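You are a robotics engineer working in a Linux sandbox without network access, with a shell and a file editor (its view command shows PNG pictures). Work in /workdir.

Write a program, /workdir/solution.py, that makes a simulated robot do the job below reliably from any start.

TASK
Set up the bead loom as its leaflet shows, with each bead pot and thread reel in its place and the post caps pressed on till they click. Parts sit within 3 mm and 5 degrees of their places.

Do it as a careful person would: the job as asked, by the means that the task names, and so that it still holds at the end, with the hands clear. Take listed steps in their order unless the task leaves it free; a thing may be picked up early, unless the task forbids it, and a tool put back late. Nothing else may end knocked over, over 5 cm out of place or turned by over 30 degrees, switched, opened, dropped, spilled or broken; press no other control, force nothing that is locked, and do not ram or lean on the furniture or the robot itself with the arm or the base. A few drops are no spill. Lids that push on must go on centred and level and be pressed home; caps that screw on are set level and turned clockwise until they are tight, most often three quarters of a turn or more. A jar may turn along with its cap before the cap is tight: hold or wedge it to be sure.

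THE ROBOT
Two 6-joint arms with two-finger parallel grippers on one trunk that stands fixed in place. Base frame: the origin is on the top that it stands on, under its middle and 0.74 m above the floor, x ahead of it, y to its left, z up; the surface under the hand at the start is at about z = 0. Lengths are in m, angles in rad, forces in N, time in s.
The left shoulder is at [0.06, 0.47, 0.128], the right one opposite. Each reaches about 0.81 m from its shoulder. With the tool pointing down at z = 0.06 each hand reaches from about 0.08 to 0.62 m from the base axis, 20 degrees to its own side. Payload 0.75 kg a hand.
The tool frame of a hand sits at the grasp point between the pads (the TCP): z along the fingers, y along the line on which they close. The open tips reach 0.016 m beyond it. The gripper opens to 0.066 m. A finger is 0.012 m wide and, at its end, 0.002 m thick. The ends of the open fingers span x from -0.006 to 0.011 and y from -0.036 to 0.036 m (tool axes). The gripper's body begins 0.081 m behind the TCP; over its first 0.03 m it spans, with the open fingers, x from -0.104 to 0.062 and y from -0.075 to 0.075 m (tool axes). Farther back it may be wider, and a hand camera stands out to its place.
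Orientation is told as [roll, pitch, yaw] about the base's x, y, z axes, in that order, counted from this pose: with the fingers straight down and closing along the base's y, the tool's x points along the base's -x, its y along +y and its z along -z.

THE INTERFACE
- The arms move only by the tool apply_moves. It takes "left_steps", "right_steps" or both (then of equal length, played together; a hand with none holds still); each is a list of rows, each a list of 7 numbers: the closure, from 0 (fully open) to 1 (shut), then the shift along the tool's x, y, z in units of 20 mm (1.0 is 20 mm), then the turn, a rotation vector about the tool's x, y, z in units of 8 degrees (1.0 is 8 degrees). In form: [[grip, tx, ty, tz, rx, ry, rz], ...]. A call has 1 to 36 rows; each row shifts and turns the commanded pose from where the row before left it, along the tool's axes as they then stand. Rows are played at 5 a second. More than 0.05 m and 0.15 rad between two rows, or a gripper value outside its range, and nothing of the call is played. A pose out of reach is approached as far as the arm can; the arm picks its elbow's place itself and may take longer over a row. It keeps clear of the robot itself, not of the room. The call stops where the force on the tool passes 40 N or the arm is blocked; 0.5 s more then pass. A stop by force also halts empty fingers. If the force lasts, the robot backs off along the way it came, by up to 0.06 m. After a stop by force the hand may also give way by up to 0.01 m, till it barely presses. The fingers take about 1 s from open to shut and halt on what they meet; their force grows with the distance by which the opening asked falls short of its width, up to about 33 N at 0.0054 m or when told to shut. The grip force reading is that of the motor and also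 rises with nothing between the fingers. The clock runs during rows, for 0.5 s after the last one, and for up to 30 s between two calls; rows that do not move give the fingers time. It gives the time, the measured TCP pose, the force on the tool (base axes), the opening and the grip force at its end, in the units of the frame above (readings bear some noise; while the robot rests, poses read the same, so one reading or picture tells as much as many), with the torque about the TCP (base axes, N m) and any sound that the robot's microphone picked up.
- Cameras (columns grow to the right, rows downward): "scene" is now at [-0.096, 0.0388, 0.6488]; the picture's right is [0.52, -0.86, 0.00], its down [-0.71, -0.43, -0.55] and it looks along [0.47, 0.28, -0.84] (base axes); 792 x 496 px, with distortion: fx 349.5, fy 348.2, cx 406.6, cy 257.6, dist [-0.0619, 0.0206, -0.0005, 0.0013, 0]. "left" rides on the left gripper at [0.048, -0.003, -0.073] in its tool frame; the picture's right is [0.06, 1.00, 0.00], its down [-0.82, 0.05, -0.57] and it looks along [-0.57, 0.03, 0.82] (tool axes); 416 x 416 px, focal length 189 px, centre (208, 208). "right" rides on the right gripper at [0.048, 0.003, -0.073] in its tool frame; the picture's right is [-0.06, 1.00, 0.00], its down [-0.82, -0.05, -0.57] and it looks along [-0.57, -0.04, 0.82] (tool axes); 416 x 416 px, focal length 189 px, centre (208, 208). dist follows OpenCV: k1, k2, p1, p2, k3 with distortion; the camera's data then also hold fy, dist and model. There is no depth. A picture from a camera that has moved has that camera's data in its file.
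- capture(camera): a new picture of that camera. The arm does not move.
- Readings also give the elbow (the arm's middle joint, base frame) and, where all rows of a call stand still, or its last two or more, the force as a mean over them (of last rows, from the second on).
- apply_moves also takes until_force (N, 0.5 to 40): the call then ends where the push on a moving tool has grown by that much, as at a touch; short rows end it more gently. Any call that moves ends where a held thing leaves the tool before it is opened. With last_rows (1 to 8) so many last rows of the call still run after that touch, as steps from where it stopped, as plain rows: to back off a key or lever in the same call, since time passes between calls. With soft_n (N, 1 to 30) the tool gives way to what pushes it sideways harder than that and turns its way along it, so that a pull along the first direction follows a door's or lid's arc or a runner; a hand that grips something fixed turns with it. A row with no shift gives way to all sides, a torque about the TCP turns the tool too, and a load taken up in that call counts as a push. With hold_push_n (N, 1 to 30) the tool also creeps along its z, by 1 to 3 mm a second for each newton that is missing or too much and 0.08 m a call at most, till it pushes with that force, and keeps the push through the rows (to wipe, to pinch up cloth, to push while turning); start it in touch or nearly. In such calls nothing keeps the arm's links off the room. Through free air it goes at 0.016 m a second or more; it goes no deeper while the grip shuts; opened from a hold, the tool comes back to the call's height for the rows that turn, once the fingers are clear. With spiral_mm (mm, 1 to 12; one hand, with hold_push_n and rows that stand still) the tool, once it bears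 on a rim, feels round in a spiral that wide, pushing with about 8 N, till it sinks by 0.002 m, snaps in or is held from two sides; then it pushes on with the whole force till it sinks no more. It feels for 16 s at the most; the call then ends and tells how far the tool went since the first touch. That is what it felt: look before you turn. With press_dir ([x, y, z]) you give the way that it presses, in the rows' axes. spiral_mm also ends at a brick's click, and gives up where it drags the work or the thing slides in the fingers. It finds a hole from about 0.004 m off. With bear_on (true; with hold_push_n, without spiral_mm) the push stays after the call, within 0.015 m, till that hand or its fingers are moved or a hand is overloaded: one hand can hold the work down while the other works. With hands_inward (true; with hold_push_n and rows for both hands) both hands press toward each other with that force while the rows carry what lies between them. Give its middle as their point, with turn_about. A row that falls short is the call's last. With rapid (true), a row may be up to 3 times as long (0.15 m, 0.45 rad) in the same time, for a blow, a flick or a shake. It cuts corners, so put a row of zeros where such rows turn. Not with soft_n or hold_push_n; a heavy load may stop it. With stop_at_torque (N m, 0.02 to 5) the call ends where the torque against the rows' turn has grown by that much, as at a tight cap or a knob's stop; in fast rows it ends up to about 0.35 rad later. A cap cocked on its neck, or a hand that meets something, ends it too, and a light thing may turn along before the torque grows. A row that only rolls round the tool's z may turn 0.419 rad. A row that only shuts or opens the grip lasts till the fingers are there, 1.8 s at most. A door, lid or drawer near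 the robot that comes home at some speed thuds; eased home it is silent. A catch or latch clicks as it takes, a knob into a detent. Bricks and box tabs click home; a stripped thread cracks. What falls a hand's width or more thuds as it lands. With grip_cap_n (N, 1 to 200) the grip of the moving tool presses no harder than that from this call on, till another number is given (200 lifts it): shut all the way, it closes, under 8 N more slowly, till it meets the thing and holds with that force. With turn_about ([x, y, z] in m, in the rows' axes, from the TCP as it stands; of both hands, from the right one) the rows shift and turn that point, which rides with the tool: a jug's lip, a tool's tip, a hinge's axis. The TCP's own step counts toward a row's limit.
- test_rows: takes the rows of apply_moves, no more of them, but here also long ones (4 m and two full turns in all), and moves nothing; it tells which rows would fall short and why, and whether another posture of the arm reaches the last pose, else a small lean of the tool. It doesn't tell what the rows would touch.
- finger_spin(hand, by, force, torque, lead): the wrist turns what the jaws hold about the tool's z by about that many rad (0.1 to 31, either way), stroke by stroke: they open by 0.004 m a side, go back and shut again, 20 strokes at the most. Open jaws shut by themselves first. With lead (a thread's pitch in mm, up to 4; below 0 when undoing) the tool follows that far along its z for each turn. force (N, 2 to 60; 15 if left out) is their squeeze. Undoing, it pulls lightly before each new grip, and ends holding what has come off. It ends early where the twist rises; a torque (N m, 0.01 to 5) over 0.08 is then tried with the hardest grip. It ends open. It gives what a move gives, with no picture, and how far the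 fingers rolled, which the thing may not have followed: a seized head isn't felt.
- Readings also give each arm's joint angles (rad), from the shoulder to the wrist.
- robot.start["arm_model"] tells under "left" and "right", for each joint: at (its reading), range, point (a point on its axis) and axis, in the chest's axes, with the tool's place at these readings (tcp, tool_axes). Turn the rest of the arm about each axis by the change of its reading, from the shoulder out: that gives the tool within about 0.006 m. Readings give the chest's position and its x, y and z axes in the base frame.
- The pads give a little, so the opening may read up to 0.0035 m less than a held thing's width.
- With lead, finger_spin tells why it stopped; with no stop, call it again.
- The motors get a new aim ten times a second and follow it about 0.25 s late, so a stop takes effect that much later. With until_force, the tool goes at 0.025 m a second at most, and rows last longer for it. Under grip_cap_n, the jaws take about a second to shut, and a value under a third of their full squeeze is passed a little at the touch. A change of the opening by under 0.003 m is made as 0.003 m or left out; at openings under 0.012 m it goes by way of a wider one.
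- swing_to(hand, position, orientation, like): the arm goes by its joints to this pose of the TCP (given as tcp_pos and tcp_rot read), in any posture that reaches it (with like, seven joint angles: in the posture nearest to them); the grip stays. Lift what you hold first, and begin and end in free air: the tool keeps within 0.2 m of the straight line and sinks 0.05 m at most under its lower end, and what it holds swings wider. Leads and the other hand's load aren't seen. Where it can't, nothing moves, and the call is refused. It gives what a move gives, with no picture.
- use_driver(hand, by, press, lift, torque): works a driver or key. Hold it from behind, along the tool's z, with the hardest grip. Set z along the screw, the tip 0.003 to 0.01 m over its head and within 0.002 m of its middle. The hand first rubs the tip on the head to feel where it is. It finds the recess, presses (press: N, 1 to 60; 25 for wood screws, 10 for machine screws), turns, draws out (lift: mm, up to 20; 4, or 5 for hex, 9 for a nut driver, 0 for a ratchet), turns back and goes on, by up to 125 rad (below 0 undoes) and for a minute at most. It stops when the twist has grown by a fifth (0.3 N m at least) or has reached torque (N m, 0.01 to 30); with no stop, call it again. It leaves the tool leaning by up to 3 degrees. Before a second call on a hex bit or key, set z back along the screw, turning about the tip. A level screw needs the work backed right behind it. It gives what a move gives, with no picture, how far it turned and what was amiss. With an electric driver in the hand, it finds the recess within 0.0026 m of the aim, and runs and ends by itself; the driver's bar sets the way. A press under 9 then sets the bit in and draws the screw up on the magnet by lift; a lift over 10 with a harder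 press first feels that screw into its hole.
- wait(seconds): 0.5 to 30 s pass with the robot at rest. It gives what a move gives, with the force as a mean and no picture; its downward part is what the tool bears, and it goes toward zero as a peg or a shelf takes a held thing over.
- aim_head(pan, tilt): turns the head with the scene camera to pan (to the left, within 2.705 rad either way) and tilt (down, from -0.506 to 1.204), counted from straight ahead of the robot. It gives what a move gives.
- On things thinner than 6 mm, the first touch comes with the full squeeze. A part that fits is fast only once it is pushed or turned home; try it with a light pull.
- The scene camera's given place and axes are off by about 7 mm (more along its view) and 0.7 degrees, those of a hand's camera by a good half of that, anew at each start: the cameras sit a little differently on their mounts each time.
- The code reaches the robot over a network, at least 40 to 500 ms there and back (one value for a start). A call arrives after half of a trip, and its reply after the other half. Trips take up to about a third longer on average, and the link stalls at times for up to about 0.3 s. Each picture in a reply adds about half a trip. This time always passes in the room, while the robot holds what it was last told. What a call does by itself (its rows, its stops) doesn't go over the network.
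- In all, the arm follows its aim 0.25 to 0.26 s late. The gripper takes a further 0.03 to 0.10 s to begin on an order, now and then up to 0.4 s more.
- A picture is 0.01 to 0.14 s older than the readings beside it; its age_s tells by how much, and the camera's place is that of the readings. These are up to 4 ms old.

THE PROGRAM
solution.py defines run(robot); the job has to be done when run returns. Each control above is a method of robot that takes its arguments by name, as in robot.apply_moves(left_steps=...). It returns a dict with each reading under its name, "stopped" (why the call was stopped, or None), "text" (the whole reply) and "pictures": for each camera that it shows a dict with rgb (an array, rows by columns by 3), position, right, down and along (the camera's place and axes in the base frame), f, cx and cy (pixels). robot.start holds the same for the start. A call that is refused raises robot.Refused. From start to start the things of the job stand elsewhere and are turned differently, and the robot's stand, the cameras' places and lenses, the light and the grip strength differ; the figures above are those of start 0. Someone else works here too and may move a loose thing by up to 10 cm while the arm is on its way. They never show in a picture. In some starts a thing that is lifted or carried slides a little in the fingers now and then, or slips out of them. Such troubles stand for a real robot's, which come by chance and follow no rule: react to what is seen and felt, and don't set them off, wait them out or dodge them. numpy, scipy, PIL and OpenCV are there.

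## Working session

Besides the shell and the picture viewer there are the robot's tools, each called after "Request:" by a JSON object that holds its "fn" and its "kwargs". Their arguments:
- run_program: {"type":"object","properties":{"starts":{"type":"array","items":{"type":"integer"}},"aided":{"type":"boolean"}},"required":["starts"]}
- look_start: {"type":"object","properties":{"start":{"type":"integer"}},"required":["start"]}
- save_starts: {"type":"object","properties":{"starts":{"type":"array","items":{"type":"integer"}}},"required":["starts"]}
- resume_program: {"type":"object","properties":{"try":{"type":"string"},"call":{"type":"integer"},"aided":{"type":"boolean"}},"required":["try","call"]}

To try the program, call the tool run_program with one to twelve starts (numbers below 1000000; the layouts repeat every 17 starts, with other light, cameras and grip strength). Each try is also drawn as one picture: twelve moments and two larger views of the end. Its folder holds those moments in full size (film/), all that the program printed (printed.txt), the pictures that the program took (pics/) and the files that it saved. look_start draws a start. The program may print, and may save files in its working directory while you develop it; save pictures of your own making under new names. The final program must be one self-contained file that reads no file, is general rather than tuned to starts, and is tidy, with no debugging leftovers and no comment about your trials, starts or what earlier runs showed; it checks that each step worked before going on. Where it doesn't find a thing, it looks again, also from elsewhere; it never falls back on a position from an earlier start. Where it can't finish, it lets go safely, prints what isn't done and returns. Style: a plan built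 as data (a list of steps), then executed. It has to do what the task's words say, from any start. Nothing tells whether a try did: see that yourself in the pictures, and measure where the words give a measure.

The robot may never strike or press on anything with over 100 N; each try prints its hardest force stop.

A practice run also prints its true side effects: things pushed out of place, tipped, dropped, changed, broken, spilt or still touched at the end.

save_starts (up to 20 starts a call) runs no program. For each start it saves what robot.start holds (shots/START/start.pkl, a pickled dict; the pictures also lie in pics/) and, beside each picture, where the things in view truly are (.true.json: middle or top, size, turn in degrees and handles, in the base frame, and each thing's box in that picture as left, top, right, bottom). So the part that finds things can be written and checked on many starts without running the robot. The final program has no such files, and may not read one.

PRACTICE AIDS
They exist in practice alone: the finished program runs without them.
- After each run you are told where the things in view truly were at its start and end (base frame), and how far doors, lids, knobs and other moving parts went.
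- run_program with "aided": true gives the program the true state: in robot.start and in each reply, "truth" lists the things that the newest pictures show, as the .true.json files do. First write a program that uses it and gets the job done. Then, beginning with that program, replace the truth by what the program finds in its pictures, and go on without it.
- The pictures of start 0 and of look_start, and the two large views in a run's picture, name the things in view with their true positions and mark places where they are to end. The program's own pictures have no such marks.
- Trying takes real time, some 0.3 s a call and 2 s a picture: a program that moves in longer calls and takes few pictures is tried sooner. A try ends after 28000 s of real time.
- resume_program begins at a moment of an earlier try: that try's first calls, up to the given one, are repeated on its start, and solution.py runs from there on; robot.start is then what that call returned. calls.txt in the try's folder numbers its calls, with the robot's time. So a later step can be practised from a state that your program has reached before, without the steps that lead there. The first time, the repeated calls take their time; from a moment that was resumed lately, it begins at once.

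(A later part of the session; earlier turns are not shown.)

```bash
cd /workdir; cat src/f_room.py src/h_moves.py
```

```text
# ---------------------------------------------------------------- what stands in the way

CARRY_HEIGHT = 0.125
TOUCH_COST = 30.0       # of a hold in which the hand would touch something


@functools.lru_cache(maxsize=None)
def hand_points(opening_mm):
    """Points on the gripper in the tool frame, and the extra room that each should be given."""
    points = []
    for side, finger in zip(BOTH, fingers(opening_mm * MM)):
        corners = finger.corners.reshape(2, 4, 3)
        rim = np.concatenate([corners, (corners + np.roll(corners, 1, 1)) / 2], 1)
        points += [rim[0] * share + rim[1] * (1 - share) for share in np.linspace(0, 1, 8)]
        points.append(np.array([(x, side * (opening_mm / 2 + y), -55) for x in (-25, 0, 29) for y in (6, 22, 40)]) * MM)
    count = sum(map(len, points))
    points.append(np.array([(x, y, -81) for x in np.linspace(-104, 62, 11) for y in np.linspace(-75, 75, 11)]) * MM)
    points.append(np.array([(x, y, z) for x, z in ((35, -70), (66, -64), (75, -85)) for y in (-22, 0, 22)]) * MM)
    points.append(np.array([(x, y, z) for x in (-104, -20, 62) for y in (-75, 0, 75) for z in (-115, -150)]) * MM)
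    points = np.vstack(points)
    return points, np.where(np.arange(len(points)) < count, 0, 0.005)


def headroom(tool, opening):
    """How far the hand could sink before it came too near the table."""
    points, extra = hand_points(round(min(opening, WIDEST) / MM))
    return (points @ tool[2, :3] - 1.5 * extra).min() + tool[2, 3] - 0.0015


@dataclass
class Block:
    """An obstacle: a box, or an upright cylinder where it is round."""
    pose: np.ndarray
    half: tuple
    round: bool = False

    @staticmethod
    def around(body):
        if body.kind is LEAFLET:
            slope = np.arctan2(*LEAFLET.half[[0, 2]])
            half = (0.02, LEAFLET.half[1], length(LEAFLET.half[[0, 2]]))
            return [Block(body.pose @ frame(about_y(slope)) @ upright(0.02, 0), half)]
        if body.kind.shape in ("loom", "comb", "roller"):
            return [Block(body.pose @ frame(None, solid.middle), np.ptp(solid.corners, axis=0) / 2, bool(solid.hollows))
                    for solid in body.solids]
        return [Block(body.pose, body.kind.half, body.kind.round)]


class Obstacles:
    def __init__(self, blocks):
        self.poses = np.array([block.pose for block in blocks])
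        self.halves = np.array([block.half for block in blocks])
        self.round = np.array([block.round for block in blocks])

    def gaps(self, points, extra=0.0):
        """For each obstacle nearby, its distance from the nearest of the points; below zero where they are inside."""
        middle = points.mean(0)
        near = (np.linalg.norm(self.poses[:, :3, 3] - middle, axis=1) - np.linalg.norm(self.halves, axis=1)
                < np.linalg.norm(points - middle, axis=1).max() + 0.05)
        local = (points - self.poses[near, None, :3, 3]) @ self.poses[near, :3, :3]
        beyond, circular = np.abs(local) - self.halves[near, None], self.round[near]
        beyond[circular, :, 0] = np.linalg.norm(local[circular, :, :2], axis=2) - self.halves[near][circular, :1]
        beyond[circular, :, 1] = -1
        distance = np.linalg.norm(np.maximum(beyond, 0), axis=2) + np.minimum(beyond.max(2), 0)
        return np.r_[(distance - extra).min(1), 0.05]

    def widest_opening(self, tool, width):
        """How far the fingers can open round a part and stay as clear of other things as of the part."""
        def room(opening):
            points, extra = hand_points(round(opening / MM))
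            return min(self.gaps(carry(tool, points[extra == 0])).min(), (opening - width) / 2)
        return max(np.arange(WIDEST, width + 0.007, -0.003), key=room, default=WIDEST)

    def crowding(self, tool, opening, floor=0.0):
        """A cost that grows as the hand comes close to things, and steeply where it would touch them."""
        if headroom(tool, opening) < floor:
            return np.inf
        points, extra = hand_points(round(min(opening, WIDEST) / MM))
        gaps = self.gaps(carry(tool, points), extra)
        touching = gaps[gaps < 0.001] - 0.001
        return float(2 * (np.maximum(1 - gaps / 0.014, 0) ** 2).sum() + (TOUCH_COST - 3000 * touching).sum())


def fixed_blocks(arms):
    """The walls, the head's pole and the arms' stands."""
    back, side = WORK_AREA[1, 0], arms[0].wall
    blocks = [Block(upright(back + 0.1, 0, 0.3), (0.1, 1, 0.3)), Block(upright(0.3, side + 0.1, 0.3), (1, 0.1, 0.3)),
              Block(upright(0, 0, 0.01), (0.05, 0.05, 0.01), True),
              Block(frame(about_y(-0.2)), (0.027, 0.027, 0.5), True)]
    for arm in arms:
        x, y, _ = arm.chain.shoulder
        blocks += [Block(upright(x, y, 0.043), (0.117, 0.117, 0.043), True),
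                   Block(upright(x, y, 0.09), (0.075, 0.075, 0.09), True)]
    return blocks


def find_wall(finder):
    """The y at which the table's colour ends to the left, or None where the view doesn't show it."""
    view, lines = finder.view, np.arange(0.5, 0.8, 0.004)
    pixels = view.project(np.array([[(x, y, 0) for x in np.arange(0.18, 0.66, 0.01)] for y in lines]))
    warmth = cv2.remap(finder.tones[..., 1] + finder.tones[..., 2], np.float32(pixels), None, cv2.INTER_LINEAR)
    shown = view.shows(pixels)
    both = shown[4:] & shown[:-4]
    drops = [np.median(row[marks]) if marks.sum() > 8 else 0 for row, marks in zip(warmth[:-4] - warmth[4:], both)]
    return np.average(lines[2:-2], weights=np.greater(drops, 0.6 * max(drops))) if max(drops) > 0.08 else None


def mask_robot(view, arms):
    """Hides the robot's own links in a view from the head."""
    eye = view.pose[:3, 3]
    links = [((0, 0, 0), (0, 0, 0), 0.052), ((0, 0, 0), (-0.09, 0, 0.45), 0.028)]
    for arm in arms:
        shoulder, elbow, wrist, tool = arm.chain.joints(arm.chain.angles(arm.reading))
        foot, palm = shoulder * [1, 1, 0], tool[:3, 3] - 0.1 * tool[:3, 2]
        links += [(foot, foot, 0.105), (foot, shoulder, 0.07), (shoulder, elbow, 0.045), (elbow, wrist, 0.05),
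                  (wrist, palm, 0.05), (palm, palm, 0.11), (palm, tool[:3, 3], 0.05)]
    for start, end, radius in links:
        for middle in np.linspace(start, end, 12):
            if (middle - eye) @ view.pose[:3, 2] > radius + 0.05:
                rim = np.c_[disc(2 * radius, sides=16), np.zeros(16)]
                rim = np.vstack([rim, rim[:, [0, 2, 1]], rim[:, [2, 0, 1]]]) if middle[2] > 0 else rim
                cv2.fillConvexPoly(view.hidden, cv2.convexHull(np.int32(view.project(middle + rim))), 1)


def unknown_blocks(finder, known, wall):
    """Columns for whatever a view shows on the table besides the known things."""
    view, (low, high) = finder.view, WORK_AREA
    explained = view.hidden.copy()
    for solid, body in ((solid, body) for body in known for solid in body.solids):
        cv2.fillConvexPoly(explained, cv2.convexHull(np.int32(view.project(carry(body.pose, solid.corners)))), 1)
    strange = (finder.paint_map("table") < 0.25) & (cv2.dilate(explained, np.ones((11, 11), np.uint8)) == 0)
    strange = cv2.morphologyEx(np.uint8(strange), cv2.MORPH_OPEN, np.ones((2, 2), np.uint8))
    strange = cv2.dilate(strange, np.ones((3, 3), np.uint8))
    spots = np.mgrid[0:high[0] - 0.05:0.005, low[1]:wall - 0.04:0.005].reshape(2, -1).T
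    levels = np.arange(0, 0.11, 0.005)
    columns = view.project(np.c_[spots, np.zeros(len(spots))][:, None] + np.outer(levels, UP)).astype(np.float32)
    heights = np.concatenate([np.cumprod(cv2.remap(strange, rows, None, cv2.INTER_NEAREST), 1).sum(1) * 0.005
                              for rows in np.array_split(columns, 4)])
    tallest = {}
    for spot, height in zip(spots[heights > 0.012], heights[heights > 0.012]):
        key = tuple(np.round(spot / 0.015))
        tallest[key] = max(tallest.get(key, 0), height)
    return [Block(upright(x * 0.015, y * 0.015, height / 2), (0.006, 0.006, height / 2))
            for (x, y), height in tallest.items()]


# ---------------------------------------------------------------- choosing grips

GRIP_POINT = np.array([0.0025, 0, 0.009])       # where the fingers bear on what they hold, in the tool frame
FINGERTIP = np.array([0.0028, 0, 0.0157])
# For each upright shape, the best first: the axis that the fingers close along, the width there, and the spot
# where they bear, as offsets from its middle across that axis and upward; all in mm.
GRIPS = {
    "pot": [("y", 36, 0, 4), ("y", 36, 0, 7)],
    "reel": [("y", 29, 0, 2)],
    "comb": [("x", 21.5, across, 7) for across in (0, -36, 36)],
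    "post": [(*side, across, 5) for across in (0, -7, 7) for side in (("y", 21.5), ("x", 25.6))],
    "roller": [("x", 20, 0, -1.6), ("x", 20, 0, 3), ("x", 6.8, -46, 1), ("x", 6.8, 46, 1)],
    "cap": [("y", 29.5, 0, 2.5), ("x", 33.5, 0, 2.5)],
    "peg": [("y", 11, 0, 3.5), ("x", 11, 0, 3.5)],
}
CLOSING = {"y": np.eye(3), "x": about_z(np.pi / 2)}
AXES = np.vstack([np.eye(3), -np.eye(3)])
LEANS = np.radians([0, 12, -12, 24, -24, 36, -36, 48, -48])
TURNING_LEANS = np.radians([0, 24, -24, 42, -42, 48, -48])
ROLLS = (0.0, 0.22, -0.22, 0.44, -0.44, 0.66, -0.66)


@dataclass
class Grip:
    kind: Kind
    axes: np.ndarray    # in the part's frame: across the grip, along its closing line, and upward
    width: float
    place: np.ndarray   # where the fingers bear, in these axes
    lean: float         # about the closing line
    cost: float
    floor = 0.0         # the height that the hand has to stay above

    @staticmethod
    def all_for(kind, pose):
        """The grips on a part that lies as at the pose."""
        up, table = AXES[(AXES @ pose[2, :3]).argmax()], GRIPS[kind.shape]
        if not kind.turns_from(up):
            return [Grip(kind, CLOSING[axis], width * MM, np.array([across, 0, height]) * MM, lean,
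                         cost=1.5 * ((across, height) != table[0][2:]))
                    for axis, width, across, height in table for lean in LEANS]
        lines = [line for line in AXES
                 if not line @ up and np.abs(line) @ kind.size < WIDEST_PART and not (kind.round and line[2])]
        return [Grip(kind, np.c_[np.cross(line, up), line, up], 2 * np.abs(line) @ kind.half,
                     np.array([np.sign(lean), 0, 1]) * 0.0025, lean, cost=0)
                for line in lines for lean in TURNING_LEANS]

    @property
    def rise(self):
        return np.abs(self.axes[:, 2]) @ self.kind.half

    @property
    def depth(self):
        """How far the part reaches in between the fingers."""
        return self.rise - self.place[2] + (FINGERTIP - GRIP_POINT)[2]

    @property
    def rolls(self):
        """The hand may take a part rolled towards one finger if the part is tall enough to swing into line."""
        return ROLLS if self.rise > 0.025 else ROLLS[:1]

    def span(self, roll=0.0):
        """The opening that the part takes up."""
        return self.width * np.cos(roll) + self.depth * np.sin(abs(roll))

    def tool(self, roll=0.0):
        """The tool's pose in the part's frame."""
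        rotation, pivot = about_y(self.lean) @ TOOL_DOWN, self.rise - self.depth / 2
        straight = frame(rotation, self.place - pivot * UP - rotation @ GRIP_POINT)
        return frame(self.axes) @ frame(turn([roll, 0, 0]), pivot * UP) @ straight

    def suits(self, rest):
        """Whether it can put the part on the table rolled by `rest` from upright, which must not be a step back."""
        kind = self.kind
        tools = (pose @ self.tool() for pose in like_poses(kind, kind.standing(0, 0, 0, rest)))
        return kind.turns_from(rest[2]) <= kind.turns_from(self.axes[:, 2]) and any(
            tool[2, 2] < -0.55 and headroom(tool, self.width + 0.012) > self.floor for tool in tools)


@dataclass
class Load(Grip):
    """The grip on a part that is in the hand, with the part's pose in the tool frame as it was last seen."""
    pose: np.ndarray
    askew: bool = False     # it has to be stood on the table before it goes to its place
    jolted: bool = False    # it may have turned in the fingers
    floor = -0.02           # it has to be put down even if it has slid up between the fingers

    def tool(self, roll=0.0):
        return inverse(self.pose)

    def body(self, tool):
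        return Body(self.kind, tool @ self.pose)


class Poke(Grip):
    """The shut fingers with their lowest point on the middle of the part's top."""

    def __init__(self, kind, lean):
        super().__init__(kind, np.eye(3), 0.0, kind.half * UP, lean, 0.0)

    def tool(self, roll=0.0):
        rotation = about_y(self.lean) @ TOOL_DOWN
        return frame(rotation, self.place - rotation @ (FINGERTIP - [0.0045 * np.sign(self.lean), 0, 0]))


@dataclass
class Hold:
    """One way to have a part in the hand at some pose."""
    cost: float
    arm: Arm = None
    grip: Grip = None
    part: np.ndarray = None         # the part's pose, turned into the one of its like poses that the grip refers to
    roll: float = 0.0

    @property
    def tool(self):
        return self.part @ self.grip.tool(self.roll)


def cost_of(option):
    return option.cost


def cheapest(options):
    return min(options, key=cost_of)


def like_poses(kind, pose):
    """The poses in which the part fills the same space the same way up."""
    if kind.shape == "roller":
        level = upright(*pose[:3, 3], np.arctan2(-pose[0, 1], pose[1, 1]))
        return [level @ frame(about_z(yaw) @ about_y(roll)) for yaw in (0, np.pi) for roll in np.linspace(-0.6, 0.6, 9)]
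    return turns_of(pose, np.pi / 10 if kind.round else kind.period)


def turns_of(pose, step):
    return [pose @ frame(about_z(yaw)) for yaw in np.arange(0, 2 * np.pi - 0.01, step)]


def lift_of(body):
    """The way up from where a part is to where it is carried."""
    return max(CARRY_HEIGHT - body.at[2] + body.rise, 0.04) * UP


def backed(tool, height=CARRY_HEIGHT + 0.016):
    """The tool's pose drawn back along the fingers till it is at the height."""
    return shifted(tool, tool[:3, 2] * max(height - tool[2, 3], 0) / tool[2, 2])


def best_hold(arm, grip, poses, obstacles, rolls=ROLLS[:1], failed=()):
    """The cheapest way for the arm to have the grip on a part at one of the poses; it shuns failed tool poses."""
    holds = []
    for roll in rolls:
        local = grip.tool(roll)
        for pose in poses:
            tool = pose @ local
            margin = arm.margin(tool) if tool[2, 2] < -0.4 else 0
            if margin > 0:
                raised = shifted(tool, lift_of(Body(grip.kind, pose)))
                margin = min(margin, arm.margin(raised), arm.margin(backed(tool)))
                cost = (1.2 * max(1 - margin / 0.25, 0) ** 2 + np.abs(arm.chain.angles(tool)) @ [0, 0, 0, 0.6, 0, 0.08]
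                        + 2 * np.arccos(min(-tool[2, 2], 1)) ** 2 + (2 + 10 * abs(roll)) * (roll != 0) + grip.cost
                        + sum(2.0 for other in failed if length(difference(tool, other) * [15, 15, 15, 1, 1, 1]) < 0.4))
                if margin > 0:
                    holds.append(Hold(cost, arm, grip, pose, roll))
    best = Hold(np.inf)
    for hold in sorted(holds, key=cost_of):
        if hold.cost < best.cost:
            floor = min(hold.part[2, 3] - Body(grip.kind, hold.part).rise, 0) + grip.floor
            hold.cost += obstacles.crowding(hold.tool, grip.span(hold.roll) + 0.012, floor)
            best = cheapest([best, hold])
    return best


# ---------------------------------------------------------------- choosing moves

RELAY_COST, TURN_COST = 2.5, 14.0


@dataclass
class Move:
    """A part taken up and put down with one grip."""
    part: Body
    pick: Hold
    put: Hold
    stop: np.ndarray = None     # the pose on the table in which it ends, if not in the part's place
    onward: float = 0.0         # the cost of what is then left to do

    @property
    def cost(self):
        return self.pick.cost + self.put.cost + self.onward


@dataclass
class Drag:
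    """The loom slid along the table by a hold on one corner."""
    pick: Hold
    pull: np.ndarray

    def loom_after(self, loom, share):
        """The loom's x, y and yaw after a share of the pull; it trails behind the corner."""
        step, gyration = share * self.pull[:2] / 4, 0.012
        for count in range(4):
            lever = self.pick.part[:2, 3] + count * step - loom[:2]
            shift = (gyration * step + lever * (lever @ step)) / (gyration + lever @ lever)
            loom = loom + np.r_[shift, (lever[0] * shift[1] - lever[1] * shift[0]) / gyration]
        return loom

    def tool_after(self, loom, share):
        return nudged(self.pick.tool, np.r_[share * self.pull, 0, 0, (self.loom_after(loom, share) - loom)[2]])


def steadied(put):
    """Adds to the cost of fitting a reel with a stretched arm, which shakes enough to wedge it on its pin."""
    if put.arm and put.grip.kind.shape == "reel":
        put.cost += 10 * max(1.4 - put.arm.chain.angles(put.tool)[2], 0)
    return put


class Planner:
    """Chooses the hand and the grip, and what has to be done first where no grip will do."""

    def __init__(self, bench):
        self.bench, self.failed = bench, []

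    def hold(self, arm, grip, poses, obstacles, rolls=ROLLS[:1]):
        return best_hold(arm, grip, poses, obstacles, rolls, [hold.tool for hold in self.failed if hold.arm is arm])

    def holds(self, kind, pose, obstacles, picking=False):
        """The best hold for each arm and grip."""
        poses = like_poses(kind, pose)
        return (self.hold(arm, grip, poses, obstacles, grip.rolls if picking else ROLLS[:1])
                for grip in Grip.all_for(kind, pose) for arm in self.bench.arms)

    def can_pick(self, part, *without, ahead=()):
        obstacles = self.bench.obstacles(part, *without, ahead=ahead)
        return any(hold.cost < TOUCH_COST for hold in self.holds(part.kind, part.pose, obstacles, True))

    def can_put(self, step, *without):
        obstacles = self.bench.obstacles(*without, ahead=self.bench.plan[:self.bench.plan.index(step)])
        return any(hold.cost < TOUCH_COST for hold in self.holds(step.kind, self.bench.goal(step), obstacles))

    def free_spots(self, part):
        """Spots on the table where the part could stand, the roomiest first."""
        obstacles = self.bench.obstacles(part)
        spots = np.mgrid[0.14:0.46:0.025, -0.2:0.5:0.025].reshape(2, -1).T
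        room = np.array([obstacles.gaps(np.array([[x, y, 0.005], [x, y, 0.03]])).min() for x, y in spots])
        return [spots[number] for number in np.argsort(-room) if room[number] > part.kind.half[:2].min() + 0.016]

    def onward(self, pose, kind, puts, obstacles):
        """The cost of taking a part on from a pose on the table: to one of the puts, or a quarter turn upright."""
        poses, turns = like_poses(kind, pose), kind.turns_from(pose[2, :3])
        if not turns:
            return min((put.cost + self.hold(put.arm, put.grip, poses, obstacles).cost for put in puts), default=np.inf)
        better = [rest for rest in kind.rests if kind.turns_from(rest[2]) < turns]
        grips = [grip for grip in Grip.all_for(kind, pose) if any(map(grip.suits, better))]
        return min(self.hold(arm, grip, [pose], obstacles).cost for grip in grips for arm in self.bench.arms)

    def relay(self, best, part, picks, puts, worst=np.inf):
        """A move cheaper than `best`, if any, that stands the part where another grip or the other hand takes it on."""
        bench, kind = self.bench, part.kind
        picks, puts = (sorted((hold for hold in holds if hold.arm), key=cost_of) for holds in (picks, puts))
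        now, later, spots = bench.obstacles(part), bench.obstacles(part, ahead=bench.plan), self.free_spots(part)
        for rest in sorted(kind.rests, key=lambda rest: kind.turns_from(rest[2])):
            turns, suited = kind.turns_from(rest[2]), [pick for pick in picks if pick.grip.suits(rest)]
            yaws = np.arange(12 if abs(rest[2, 2]) < 0.5 else 1 if kind.round else 6) * np.pi / 6
            choices = list(itertools.product(spots, yaws)) if suited else []
            righted = turns < kind.turns_from(part.pose[2, :3])
            for count, ((x, y), yaw) in enumerate(choices):
                pose, toll = kind.standing(x, y, yaw, rest), RELAY_COST + TURN_COST * turns
                least = toll + suited[0].cost + (puts[0].cost if puts else worst)
                if best.cost < least + 1 + 4 * (1 + turns) * count / len(choices):
                    break
                onward = toll + min(self.onward(pose, kind, puts[:5], later), TURN_COST - 2 if righted else worst)
                if onward + suited[0].cost < best.cost and bench.is_free(Body(kind, pose), part, 0.016):
                    for pick in itertools.takewhile(lambda pick: onward + pick.cost < best.cost, suited):
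                        put = self.hold(pick.arm, pick.grip, like_poses(kind, pose), now)
                        best = cheapest([best, Move(part, pick, put, pose, onward)])
        return best

    def bring(self, part, step, direct=True):
        """The move that brings a loose part to the step's place, or to where it is easier to take from."""
        obstacles = self.bench.obstacles(part)
        picks = list(self.holds(part.kind, part.pose, obstacles, True))
        puts = list(map(steadied, self.holds(part.kind, self.bench.goal(step), obstacles)))
        direct = direct and not part.askew
        best = cheapest(Move(part, pick, put if direct else Hold(np.inf)) for pick, put in zip(picks, puts))
        return best, picks, puts

    def step_for(self, kind):
        return next(step for step in self.bench.plan if step.kind is kind and step not in self.bench.done)

    def set_aside(self, part):
        move, picks, puts = self.bring(part, self.step_for(part.kind), direct=False)
        return self.relay(move, part, picks, puts)

    def first_move(self, step, parts):
        """What an empty hand should do for the step: mostly, to bring one of the parts."""
        bench, goal = self.bench, self.bench.goal(step)
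        parts = [part for part in parts if part.askew] or parts
        options = sorted((self.bring(part, step) for part in parts), key=lambda option: option[0].cost)
        best = options[0][0]
        for move, picks, puts in options:
            best = self.relay(best, move.part, picks, puts)
        others = [part for part in bench.loose if part is not best.part]
        near_goal, near_part = ([part for part in others if length(part.at - spot) < 0.18]
                                for spot in (goal[:3, 3], best.part.at))
        if not self.can_put(step, best.part):
            in_the_way = [part for part in near_goal if self.can_put(step, best.part, part)]
            drag = not in_the_way and self.drag(step)
            if drag:
                return drag
        elif best.pick.cost > TOUCH_COST:
            in_the_way = [part for part in near_part if self.can_pick(best.part, part)]
        else:
            in_the_way = [part for part in near_goal if not self.can_pick(part, *others, best.part, ahead=[step])]
        moves = (self.set_aside(part) for part in in_the_way)
        return next((move for move in moves if max(move.pick.cost, move.put.cost) < TOUCH_COST), best)

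    def next_move(self, step, arm):
        """Where the part in the hand should be put down."""
        bench, load, obstacles = self.bench, self.bench.load, self.bench.obstacles()
        direct = load.kind is step.kind and step not in bench.done and not load.askew
        goal = bench.goal(step if direct else self.step_for(load.kind))
        put = steadied(self.hold(arm, load, like_poses(load.kind, goal), obstacles)) if direct else Hold(np.inf)
        move = Move(load.body(arm.pose), Hold(0, arm, load), put)
        puts = map(steadied, self.holds(load.kind, goal, obstacles))
        return self.relay(move, move.part, [move.pick], puts, worst=4 * TOUCH_COST)

    def poke(self, step):
        """The hold that presses most nearly straight on a placed part."""
        poses, obstacles = turns_of(self.bench.goal(step), np.pi / 10), self.bench.obstacles()
        return cheapest(self.hold(arm, Poke(step.kind, lean), poses, obstacles)
                        for arm in self.bench.arms for lean in LEANS)

    def drag(self, step):
        """The least drag that lets the hands get at all places that are left, if there is one."""
        bench, obstacles = self.bench, self.bench.obstacles()
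        loom, drags = bench.calibration["loom"], []
        start, left = loom.copy(), [other for other in [step, *bench.plan] if other not in bench.done]
        for post in (post for post in bench.plan if post.part == "post"):
            kind = post.kind if post in bench.done else PEG
            pose = shifted(bench.goal(post), (kind.half - post.kind.half)[2] * UP)
            hold = cheapest(self.holds(kind, pose, obstacles))
            drags += [Drag(hold, reach * about_z(angle)[:, 0]) for reach in np.arange(0.02, 0.15, 0.015)
                      for angle in np.arange(12) * np.pi / 6 if hold.cost < TOUCH_COST]

        def effort(drag):
            change = drag.loom_after(start, 1) - start
            return max(length(change[:2]) / 0.05, abs(change[2]) / 0.52) + drag.pick.cost / 30

        def will_do(drag):
            loom[:] = drag.loom_after(start, 0.85)
            return (drag.pick.arm.margin(drag.tool_after(start, 1)) > 0 and bench.has_room_for_loom()
                    and all(self.can_put(other, *bench.loose) for other in left))
        best = next(filter(will_do, sorted(drags, key=effort)), None)
        loom[:] = start
        return best


def path_through(arm, stations):
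    """Tool poses a row apart that lead by the joints from station to station, never lower than the straight way."""
    chain, poses = arm.chain, []
    for start, end in zip(stations, stations[1:]):
        first, last = chain.angles(start), chain.angles(end)
        count = int(np.ceil(max(length(end[:3, 3] - start[:3, 3]) / 0.035, length(last - first) / 0.125, 1)))
        for share in np.arange(1, count + 1) / count:
            pose = chain.pose(first + share * (last - first))
            pose = shifted(pose, max(start[2, 3] + share * (end[2, 3] - start[2, 3]) - pose[2, 3], 0) * UP)
            outward = about_z(chain.angles(pose)[0])[:, 0]
            pushed = (shifted(pose, out * outward) for out in np.arange(0, 0.15, 0.004))
            poses.append(next((pose for pose in pushed if chain.leftmost(chain.angles(pose)) < arm.wall), pose))
    return poses


def clear_path(arm, goal, obstacles, load=None):
    """A path to the goal that keeps the hand and its load clear of things."""
    chain, start = arm.chain, arm.target
    points = hand_points(round(arm.width / MM))[0]
    if load:
        points = np.vstack([points, *(carry(load.pose, solid.corners) for solid in load.kind.solids)])

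    def clearance(poses):
        return min(obstacles.gaps(carry(pose, points)).min() for pose in poses)

    def drawn_in(pose, share):
        angles = chain.angles(pose)
        return chain.pose(angles + share * (np.r_[angles[0], -0.2, 1.7, 0, 1.6, angles[5]] - angles))
    enough, best = min(0.025, 0.9 * clearance([start, goal])), (-np.inf, None)
    for share in (0, 0.3, 0.6, 1):
        stations = [start, drawn_in(start, share), drawn_in(goal, share), goal] if share else [start, goal]
        path = path_through(arm, stations)
        best = max(best, (clearance(path), path), key=lambda option: option[0])
        if best[0] >= enough:
            break
    return best[1]


def viewpoints(arm, spots, heights, obstacles, most):
    """Tool poses from which the hand's camera looks at one of the spots, in postures that differ as much as may be."""
    poses, taken = [], []
    for spot, height, yaw, lean in itertools.product(spots, heights, np.arange(-3, 3.1, 0.5), (-0.6, -0.3, 0, 0.3)):
        rotation = about_z(yaw) @ about_y(lean) @ TOOL_DOWN
        sight = rotation @ unit(np.array([-0.35, 0, 1]))
        pose = frame(rotation, spot + sight * (height - spot[2]) / sight[2])
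        if arm.margin(pose) > 0.12 and abs(arm.chain.angles(pose)[5]) < 1.8 and obstacles.crowding(pose, WIDEST) == 0:
            poses.append(pose)
    angles = np.reshape([arm.chain.angles(pose) for pose in poses], (-1, 6)) * [2, 2, 2, 1, 1, 0.5]
    while len(taken) < min(most, len(poses)):
        apart = np.linalg.norm(angles[:, None] - (angles[taken] if taken else angles.mean(0)), axis=2).min(1)
        taken.append(apart.argmax() if taken else apart.argmin())
    return [poses[number] for number in taken]
```

```bash
cd /workdir; cat src/d_finder.py; cat dev/x_resume.py; cat dev/hooks.py
```

```text
# ---------------------------------------------------------------- finding things

WORK_AREA = np.array([[-0.08, -0.45], [0.68, 0.68]])


@dataclass(eq=False)
class Sighting(Body):
    colour: float = 0.0
    support: float = 0.0
    seen: float = 0.0

    @property
    def merit(self):
        return self.support * np.sqrt(self.colour)

    @property
    def passable(self):
        """Whether it will do where the thing was expected; glare may have washed its colours out."""
        return self.support > 0.45 and self.support * self.colour ** 0.3 > 0.36

    @property
    def evidence(self):
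        """Among sightings of one thing, it is greatest for the plainest pose that explains the most edges."""
        odd = (np.abs(self.pose[2, :3]).max() < 0.999) + (self.at[2] - self.rise > 0.008) + (self.pose[2, 2] < 0.7) / 2
        return (self.support - 0.45) * self.seen * np.sqrt(self.colour) * 0.85 ** odd


def spun(pose, angle):
    return nudged(pose, np.r_[0, 0, 0, 0, 0, angle])


class Finder:
    """Finds things that lie on a level surface in one view: colours propose places, edges confirm them."""

    def __init__(self, view, known=()):
        self.view, self.known = view, list(known)
        self.tones = np.log(cv2.GaussianBlur(view.rgb.astype(np.float32), (0, 0), 0.7) + DARK_FLOOR) @ TO_TONES.T
        self.tones -= self._table_tones()
        self._maps = {}

    def _table_tones(self):
        """The table's own tone at each pixel, which follows shadows and patches of sun."""
        view, small = self.view, self.tones[2::4, 2::4]
        rows, columns = np.mgrid[2:view.size[1]:4, 2:view.size[0]:4]
        pixels = np.stack([columns, rows], -1).reshape(-1, 2)
        spots = view.on_level(pixels, 0)[:, :2]
        bare = view.shows(pixels, 0) & ((spots > WORK_AREA[0]) & (spots < WORK_AREA[1])).all(1)
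        bare &= cast_rays(view, view.rays(pixels), self.known)[3] < 0
        bare = bare.reshape(rows.shape) & (small[..., 1] + small[..., 2] > 0.05)
        local = np.median(small[bare] if bare.sum() > 50 else small.reshape(-1, 3), 0) + np.zeros_like(small)
        for spread, blur in (((0.5, 0.06, 0.08), 10), ((0.3, 0.04, 0.05), 5), ((0.2, 0.03, 0.04), 3)):
            weight = (bare * np.exp(-0.5 * (((small - local) / spread) ** 2).sum(2)))[..., None].astype(np.float32)
            total = cv2.GaussianBlur(weight, (0, 0), blur)[..., None] + 0.01
            local = (cv2.GaussianBlur(small * weight, (0, 0), blur) + 0.01 * local) / total
        return cv2.resize(local, tuple(view.size.tolist()))

    def paint_map(self, paint):
        """How much each pixel looks like a paint, from 0 to 1; what is out of sight counts as 0.3."""
        if paint not in self._maps:
            like = 0
            for *tone, red, yellow in (PAINTS[paint], *GLARE.get(paint, ())):
                off = (self.tones - np.float32(tone)) / np.float32([0.33, red, yellow])
                uneven = (-1, 2) if paint == "table" else (-0.65, 1)       # the weights of too dark and too bright
                off[..., 0] = np.maximum(uneven[0] * off[..., 0], uneven[1] * off[..., 0])
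                like = np.maximum(like, np.exp(-0.5 * np.maximum((off * off).sum(2) - 1.5, 0)))
            if paint not in ("table", "pine"):
                like *= like / (like + self.paint_map("table") + 1e-6)
            like[self.view.hidden > 0] = 0.3
            self._maps[paint] = like
        return self._maps[paint]

    def likeness(self, paint, pixels):
        """The paint's map at a table of pixels."""
        return np.vstack([cv2.remap(self.paint_map(paint), rows, None, cv2.INTER_NEAREST, borderValue=0.3)
                          for rows in np.array_split(pixels.astype(np.float32), 1 + len(pixels) // 30000)])

    def colour_match(self, body, places):
        """How well the colours on and around the body would suit it with its middle at each of the places nearby."""
        view, eye, half = self.view, self.view.pose[:3, 3], body.kind.half
        step = max(half.min() / 2.6, length(half) / 16)
        ticks = np.arange(-length(half) - 2 * step, length(half) + 2.5 * step, step)
        across = np.linalg.svd((body.at - eye)[None])[2][1:]
        sheet = body.at + np.stack(np.meshgrid(ticks, ticks), -1).reshape(-1, 2) @ across
        _, _, paints, owner = cast_rays(view, unit(sheet - eye), [body])
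        hit = (owner == 0).reshape(len(ticks), -1).astype(np.uint8)
        rim = cv2.dilate(hit, cv2.getStructuringElement(cv2.MORPH_CROSS, (3, 3)))
        around = (cv2.dilate(hit, np.ones((5, 5))) > rim).ravel()
        offsets, middles = np.float32(view.project(sheet) - view.project(body.at)), np.float32(view.project(places))
        scale = np.float32((body.at - eye) @ view.pose[:3, 2] / ((places - eye) @ view.pose[:3, 2]))

        def mean(paint, marks):
            marks = offsets[marks][::1 + marks.sum() // 40]
            return self.likeness(PAINT_NAMES[paint], middles[:, None] + scale[:, None, None] * marks).mean(1)
        shown, counts = np.unique(paints[owner == 0], return_counts=True)
        if not len(shown) or not around.any():
            return np.zeros(len(places))
        inside = np.average([mean(paint, (paints == paint) & (owner == 0)) for paint in shown], 0, counts ** 0.7)
        return inside * (1 - 0.7 * mean(shown[counts.argmax()], around))

    def confirm(self, kind, pose, shift, swing, others=()):
        """The best fit of the kind's outline within about `shift` and `swing` of the pose."""
        view, body = self.view, Sighting(kind, pose)
        camera, others = view.pose, [*self.known, *others]
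        pixel, radius = length(pose[:3, 3] - camera[:3, 3]) / view.focal[0], length(kind.half)

        def model(values):
            return camera, [nudged(pose, np.r_[values[:2], 0, 0, 0, values[2]])]
        values, step = np.zeros(3), max(1.5 * pixel, shift / 6)
        for reach, angle in ((shift, swing), (step, step / radius))[:1 + (step > 2.5 * pixel)]:
            step = max(1.5 * pixel, reach / 6)
            trials = lattice(values, v0=(reach, step), v1=(reach, step), v2=(min(angle, swing), step / radius))
            values = trials[search(view, [body], others, model, trials, round(max(step / pixel / 1.5, 1))).argmax()]
        fit = refine(view, [body], others, model, values, [0.02, 0.02, 0.3 if swing else 1e-4], (3, 2, 1.5), values)
        return self._rate(body, fit, 15)

    def settle(self, sighting, tilt=1e-4):
        """Fits a sighting again with its height free too, which takes up the error in the camera's height."""
        camera, pose = self.view.pose, sighting.pose
        spreads = [0.003, 0.003, 0.004, tilt, tilt, 1e-4 if sighting.kind.round and abs(pose[2, 2]) > 0.9 else 0.06]
        fit = locate(self.view, [sighting], self.known, lambda values: (camera, [nudged(pose, values)]), spreads, 0.3)
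        return self._rate(sighting, fit, 25)

    def _rate(self, sighting, fit, least):
        """Sets a sighting's scores; colours count only as far as known things leave it in sight."""
        rays = unit(sighting.filling(0.8) - self.view.pose[:3, 3])
        alone, among = ((cast_rays(self.view, rays, [sighting, *others])[3] == 0).sum() for others in ([], self.known))
        sighting.support, sighting.seen = fit.support[0] * (fit.seen[0] > least), fit.seen[0]
        sighting.colour = self.colour_match(sighting, sighting.at[None])[0] * min(2 * among / max(alone, 1), 1)
        return sighting

    def _places(self, kind, rest, level, step, near, within):
        """Places on a grid, in view, where the picture has one of the kind's main colours."""
        view, height = self.view, kind.standing(0, 0, 0, rest)[2, 3]
        spots = np.mgrid[WORK_AREA[0, 0]:WORK_AREA[1, 0]:step, WORK_AREA[0, 1]:WORK_AREA[1, 1]:step].reshape(2, -1).T
        places = np.c_[spots, np.full(len(spots), level + height)]
        keep = view.shows(view.project(places)) & ((places - view.pose[:3, 3]) @ view.pose[:3, 2] > 0.03)
        places = places[keep if near is None else keep & (np.linalg.norm(spots - near[:2], axis=1) < within)]
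        if not len(places):
            return places
        pixels = view.project(places[:, None] + np.vstack([np.eye(3), -np.eye(3)]) * [2 * step, 2 * step, 0.7 * height])
        return places[np.max([self.likeness(solid.paint, pixels).max(1) for solid in kind.solids[:2]], 0) > 0.35]

    def find(self, kind, most, rest=np.eye(3), near=None, within=0.0, level=0.0, yaws=None):
        """Sightings of the kind from up to `most` proposals, the best first."""
        half, stands = np.abs(rest[:2]) @ kind.half, abs(rest[2, 2]) > 0.9
        period = 0 if kind.round and stands else kind.period if stands else 2 * np.pi
        swing = 0.7 * half.min() / length(half) if period else 0
        quarters = half.max() < 1.3 * half.min()
        turns = np.arange(0, period, np.pi / 2 if quarters else np.pi) if period and not yaws else [0]
        yaws = yaws or (np.linspace(0, period, int(np.ceil(period / swing)), endpoint=False) if period else [0.0])
        places = self._places(kind, rest, level, min(0.4 * half.min(), 0.012), near, within)
        rays = unit(places - self.view.pose[:3, 3])
        tiles = np.floor(rays[:, :2] / 0.2) @ [100, 1]
        scores = np.zeros((len(places), len(yaws)))
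        for tile, (number, yaw) in itertools.product(np.unique(tiles), enumerate(yaws)):
            mine = places[tiles == tile]
            sample = Body(kind, kind.standing(*mine[:, :2].mean(0), yaw, rest, level))
            scores[tiles == tile, number] = self.colour_match(sample, mine)
        found = []
        while len(found) < most and len(places) and scores.max() > 0.28:
            best, number = np.unravel_index(scores.argmax(), scores.shape)
            pose = kind.standing(*places[best, :2], yaws[number], rest, level)
            found.append(max((self.confirm(kind, spun(pose, angle), 0.8 * half.min(), 0.7 * swing) for angle in turns),
                             key=lambda sighting: sighting.merit))
            scores[np.linalg.norm(places - places[best], axis=1) < 1.2 * half.min()] = 0
            if found[-1].merit > 0.6:
                scores[(np.abs(carry(inverse(found[-1].pose), places)) < kind.half + half.min()).all(1)] = 0
                scores[cast_rays(self.view, rays, found[-1:])[3] == 0] = 0
        return sorted(found, key=lambda sighting: -sighting.merit)

    def find_fallen(self, kind, lead=None):
        """Sightings of the kind any way up, level or leaning, on the table or the loom; near the lead, if any."""
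        rough = [sighting for rest in kind.rests for level in (0, 0.022)
                 for sighting in self.find(kind, 3, rest, lead and lead.at, 0.05, level)]
        rough += [self.confirm(kind, lead.pose, 0.01, 0.2)] if lead else []
        return [self.settle(Sighting(kind, sighting.pose), tilt)
                for sighting in rough if sighting.merit > 0.2 for tilt in (1e-4, 0.15)]

    def find_leaflets(self):
        """Sightings of leaflets, the best first; they may reach far out of the picture."""
        found = [self.confirm(LEAFLET, rough.pose @ upright(0, along), 0.06, 0.05)
                 for rough in self.find(LEAFLET, 5, yaws=[-0.15, 0, 0.15]) for along in np.linspace(-0.2, 0.2, 5)]
        return sorted((leaflet for leaflet in found if leaflet.support > 0.24), key=lambda leaflet: -leaflet.support)

    def find_loom(self):
        """The loom's base, wherever it lies: its look from above proposes poses."""
        cell, (low, high) = 0.0025, WORK_AREA
        grid = np.moveaxis(np.mgrid[low[0] - 0.1:high[0]:cell, low[1]:high[1] + 0.1:cell], 0, -1)
        pixels = self.view.project(np.dstack([grid, np.full(grid.shape[:2], 2 * LOOM.half[2])])).astype(np.float32)
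        grey = np.log(self.view.rgb.astype(np.float32) + DARK_FLOOR) @ TO_TONES[0]

        def detail(image):
            return np.clip(cv2.GaussianBlur(image, (0, 0), 1) - cv2.GaussianBlur(image, (0, 0), 4), -0.2, 0.2)
        above = detail(cv2.remap(grey, pixels, None, cv2.INTER_LINEAR, borderMode=cv2.BORDER_REPLICATE))
        proposals = []
        for yaw in np.radians(np.arange(0, 360, 3)):
            look = np.zeros((161, 161), np.float32)
            for prism in (prism for solid in LOOM.solids for prism in (solid, *solid.hollows)):
                corners = np.int32(16 * (80 + carry(upright(0, 0, 0, yaw), prism.corners)[:, 1::-1] / cell))
                cv2.fillConvexPoly(look, cv2.convexHull(corners), PAINTS[prism.paint or "pine"][0], shift=4)
            _, score, _, (column, row) = cv2.minMaxLoc(cv2.matchTemplate(above, detail(look), cv2.TM_CCORR))
            proposals.append((score, LOOM.standing(*grid[row + 80, column + 80], yaw)))
        proposals.sort(key=lambda proposal: -proposal[0])
        poses = [spun(pose, angle) for _, pose in proposals[:3] for angle in (0, np.pi)]
        return max((self.confirm(LOOM, pose, 0.008, 0.04) for pose in poses), key=lambda sighting: sighting.support)
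def run(robot):
    early=robot.start['clock']<250
    robot=Logged(robot); job=restore(robot,'/workdir/runs/024_start70/cp/%s.pkl'%('0109' if early else '0140'))
    if early: globals()['steadied']=lambda put:put
    else: job.survey()
    job.plan=PLAN[:4 if early else 5]
    job.work(); job.stand_down()
    print([str(s) for s in job.plan if not job.is_done(s)]); log_end()
# development logging; exec'd at the top of the dev build
import os, pickle, time as _time
_LOG={'file':None,'n':0,'robot':None,'job':None,'calls':[], 'truth':None}
def wrapped(angle, period=2 * np.pi): return (angle + period / 2) % period - period / 2
if 'Arm' in globals(): Arm.force=property(lambda self: self.reply[self.side + '_contact_force'])
def mm(v):
    v=np.asarray(v,float); return '['+' '.join('%.1f'%(x*1000) for x in v[:3])+(' | '+' '.join('%.1f'%np.degrees(x) for x in v[3:]) if len(v)>3 else '')+']'
def log(*a):
    if _LOG['robot'] is None: return
    if _LOG['file'] is None: _LOG['file']=open('log.txt','w')
    r=_LOG['robot']; print('%4d c%d'%(r.clock,r.count),*a,file=_LOG['file'],flush=True)
class Logged:
    def __init__(s,robot):
        s._r=robot; s.start=robot.start; s.Refused=robot.Refused; s.clock=0; s.count=0; _LOG['robot']=s; s.dump=open('calls.pkl','wb')
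        pickle.dump({k:v for k,v in robot.start.items() if k!='pictures'},s.dump)
    def __getattr__(s,name):
        def call(**k):
            s.count+=1
            r=getattr(s._r,name)(**k); s.clock=r.get('clock',s.clock)
            _LOG['now']=r.get('truth')
            if name=='capture': _LOG['truth']=r.get('truth')
            job=_LOG['job']
            pickle.dump((name,k,{a:b for a,b in r.items() if a not in('pictures',)},[a.aim.copy() for a in job.bench.arms] if job else None),s.dump); s.dump.flush()
            odd={a:b for a,b in r.items() if a=='heard' or 'reach' in a or 'leant' in a}
            if odd or r.get('stopped') and 'as was asked' not in r['stopped']: log('!!',name,(r.get('stopped') or '')[:110],odd)
            return r
        return call
def watch(job): _LOG['job']=job
def _overlay(view,bodies,others,zoom):
    im=view.rgb.copy(); edge=cv2.morphologyEx(view.hidden,cv2.MORPH_GRADIENT,np.ones((2,2),np.uint8))>0; im[edge]=(0,0,255)
    im=cv2.resize(im,None,fx=zoom,fy=zoom,interpolation=cv2.INTER_CUBIC)
    o=Outline(view,bodies,others,3.0)
    if len(o.points):
        px=o.pixels(view.pose,[b.pose for b in bodies]); off,q=o.match(px,2)
        for p,f,k in zip(px,off,q):
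            cv2.circle(im,tuple(np.rint(((p+0.5)*zoom-0.5)*4).astype(int).tolist()),3,(0,255,0) if k>0.3 and abs(f)<1 else (255,0,255),-1,cv2.LINE_AA,2)
    return im
def _truth_error(b):
    T=[t for t in _LOG['truth'] or [] if b.kind.shape in t['name'] and ('cap' in t['name'])==(b.kind.shape=='cap')]
    if not T: return ''
    t=min(T,key=lambda t:length(np.array(t['centre'])[:2]-b.at[:2])); d=b.at-np.array(t['centre'])
    if b.kind is LOOM: d[2]=0
    return '%s err %s %.1f'%(b.kind.name,mm(d),0 if b.kind.round else np.degrees(wrapped(yaw_of(b.pose)-np.radians(t['yaw']),np.pi)))
def _save(tag,view,bodies,others,im):
    os.makedirs('v',exist_ok=True); _LOG['n']+=1; name='%03d_%s'%(_LOG['n'],tag)
    cv2.imwrite('v/%s.jpg'%name,im[:,:,::-1],[cv2.IMWRITE_JPEG_QUALITY,85])
    job=_LOG['job']
    pickle.dump(dict(png=cv2.imencode('.png',view.rgb)[1],hidden=cv2.imencode('.png',view.hidden)[1],pose=view.pose,told=view.told_pose,focal=view.focal,centre=view.centre,dist=view.dist,
        bodies=[(b.kind.name,b.pose) for b in bodies],others=[(b.kind.name,b.pose) for b in others],truth=_LOG['truth'],state=job.bench.calibration.state.copy(),
        tool=job.active.pose if job.active else None,width=job.active.width if job.active else None),open('v/%s.pkl'%name,'wb'))
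    return name
def log_view(tag,view,bodies,others,text):
    if _LOG['robot'] is None: return
    name=_save(tag,view,bodies,others,_overlay(view,bodies,others,1.5))
    log(name,text,'; '.join(_truth_error(b) for b in bodies[:1]+[b for b in bodies[1:2] if b.kind is LOOM]))
def log_survey(bench,view,wanted):
    if _LOG['robot'] is None: return
    im=_overlay(view,bench.things(),[],1.5)
    for k in bench.clutter: cv2.line(im,*[tuple(np.int32(1.5*view.project(k.pose[:3,3]+a*k.half[2]*UP)).tolist()) for a in BOTH],(255,255,0))
    log(_save('survey',view,bench.things(),[],im),'missing',[k.name for k in wanted],'leaflets',len(bench.leaflets),'merits',' '.join('%s:%.2f'%(p.kind.shape,getattr(p,'merit',0)) for p in bench.loose[-4:]),'cpu %.0f'%_time.process_time())
    if _LOG['truth']: log('   ','; '.join(_truth_error(b) for b in bench.things()[:1]+bench.loose[:3]))
def log_move(step,m,load=None):
    if isinstance(m,Drag): log('==',step,'DRAG',m.pick.arm.side,mm(m.pick.part[:3,3]),mm(m.pull))
    elif not m.pick.arm or not m.put.arm: log('==',step,'NO WAY',mm(m.part.at))
    elif load: log('-- put','RELAY at %s'%mm(m.put.part[:3,3]) if m.onward else 'final','cost %.1f'%m.put.cost)
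    else: log('==',step,m.part.kind.name if m.part.kind is not step.kind else '','ASKEW' if m.part.askew else '','RELAY to %s'%mm(m.put.part[:3,3]) if m.onward else 'final',m.pick.arm.side,'from',mm(m.part.at),'width %.0f'%(1000*m.pick.grip.width),'place',mm(m.pick.grip.place),'tilt %.0f>%.0f'%(np.degrees(lean_of(m.pick.part)),np.degrees(lean_of(m.put.part))),'lean %.0f roll %.2f cost %.1f %.1f %.1f'%(np.degrees(m.pick.grip.lean),m.pick.roll,m.pick.cost,m.put.cost,m.onward),'cpu %.0f'%_time.process_time())
def truth_near(pose):
    T=[t for t in _LOG.get('now') or [] if length(np.array(t['centre'])-pose[:3,3])<0.02]
    return ' '.join('%s %s yaw %.0f z %s'%(t['name'].split()[-1],t['centre'],t['yaw'],t['foot_top_z']) for t in T)
def log_crash():
    import traceback; log('CRASH',traceback.format_exc()); print('CRASH',traceback.format_exc().splitlines()[-1])
def log_end():
    job=_LOG['job']; log('END done',len(job.bench.done),'clicked',len(job.clicked),'cpu %.0f'%_time.process_time())

def checkpoint(job,step):
    """dev: state for resume_program"""
    if _LOG['robot'] is None: return
    b=job.bench; os.makedirs('cp',exist_ok=True)
    def body(p): return (p.kind.name,p.pose,p.guessed)
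    d=dict(belief=b.calibration.belief,done=[job.plan.index(s) for s in b.done],clicked=[job.plan.index(s) for s in job.clicked],loose=[body(p) for p in b.loose],leaflets=[p.pose for p in b.leaflets],
        clutter=[(k.pose,k.half) for k in b.clutter],head=b.head,active=job.active and job.active.side,load=b.load and dict(vars(b.load),kind=b.load.kind.name),
        arms=[{k:getattr(a,k) for k in('aim','wish','aim_known','heading','closure','told_mount','bias','wall','sounds')} for a in b.arms],start={k:v for k,v in _LOG['robot'].start.items() if k!='pictures'})
    pickle.dump(d,open('cp/%04d.pkl'%_LOG['robot'].count,'wb'))
def restore(robot,path):
    d=pickle.load(open(path,'rb')); now=robot.start
    pic=dict(rgb=np.zeros((4,4,3),np.uint8),f=1,cx=1,cy=1,right=[1,0,0],down=[0,1,0],along=[0,0,1],position=[0,0,0])
    robot.start=dict(d['start'],pictures=dict(left=pic,right=pic)); job=Job(robot,PLAN); b=job.bench; watch(job)
    robot.count=int(os.path.basename(path)[:4])
    b.calibration.belief=d['belief']; b.done=[PLAN[i] for i in d['done']]; job.clicked=[PLAN[i] for i in d['clicked']]
    b.loose=[Body(KINDS[k],p,a) for k,p,a in d['loose']]; b.leaflets=[Body(LEAFLET,p) for p in d['leaflets']]; b.clutter=[Block(*k) for k in d['clutter']]
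    b.head=d['head']; b.loom_found=job.ready=True
    if d['load']: b.load=Load(**dict(d['load'],kind=KINDS[d['load']['kind']]))
    for a,s in zip(b.arms,d['arms']):
        a.__dict__.update(s); a.reply=now
        if a.side==d['active']: job.active=a
    return job
```

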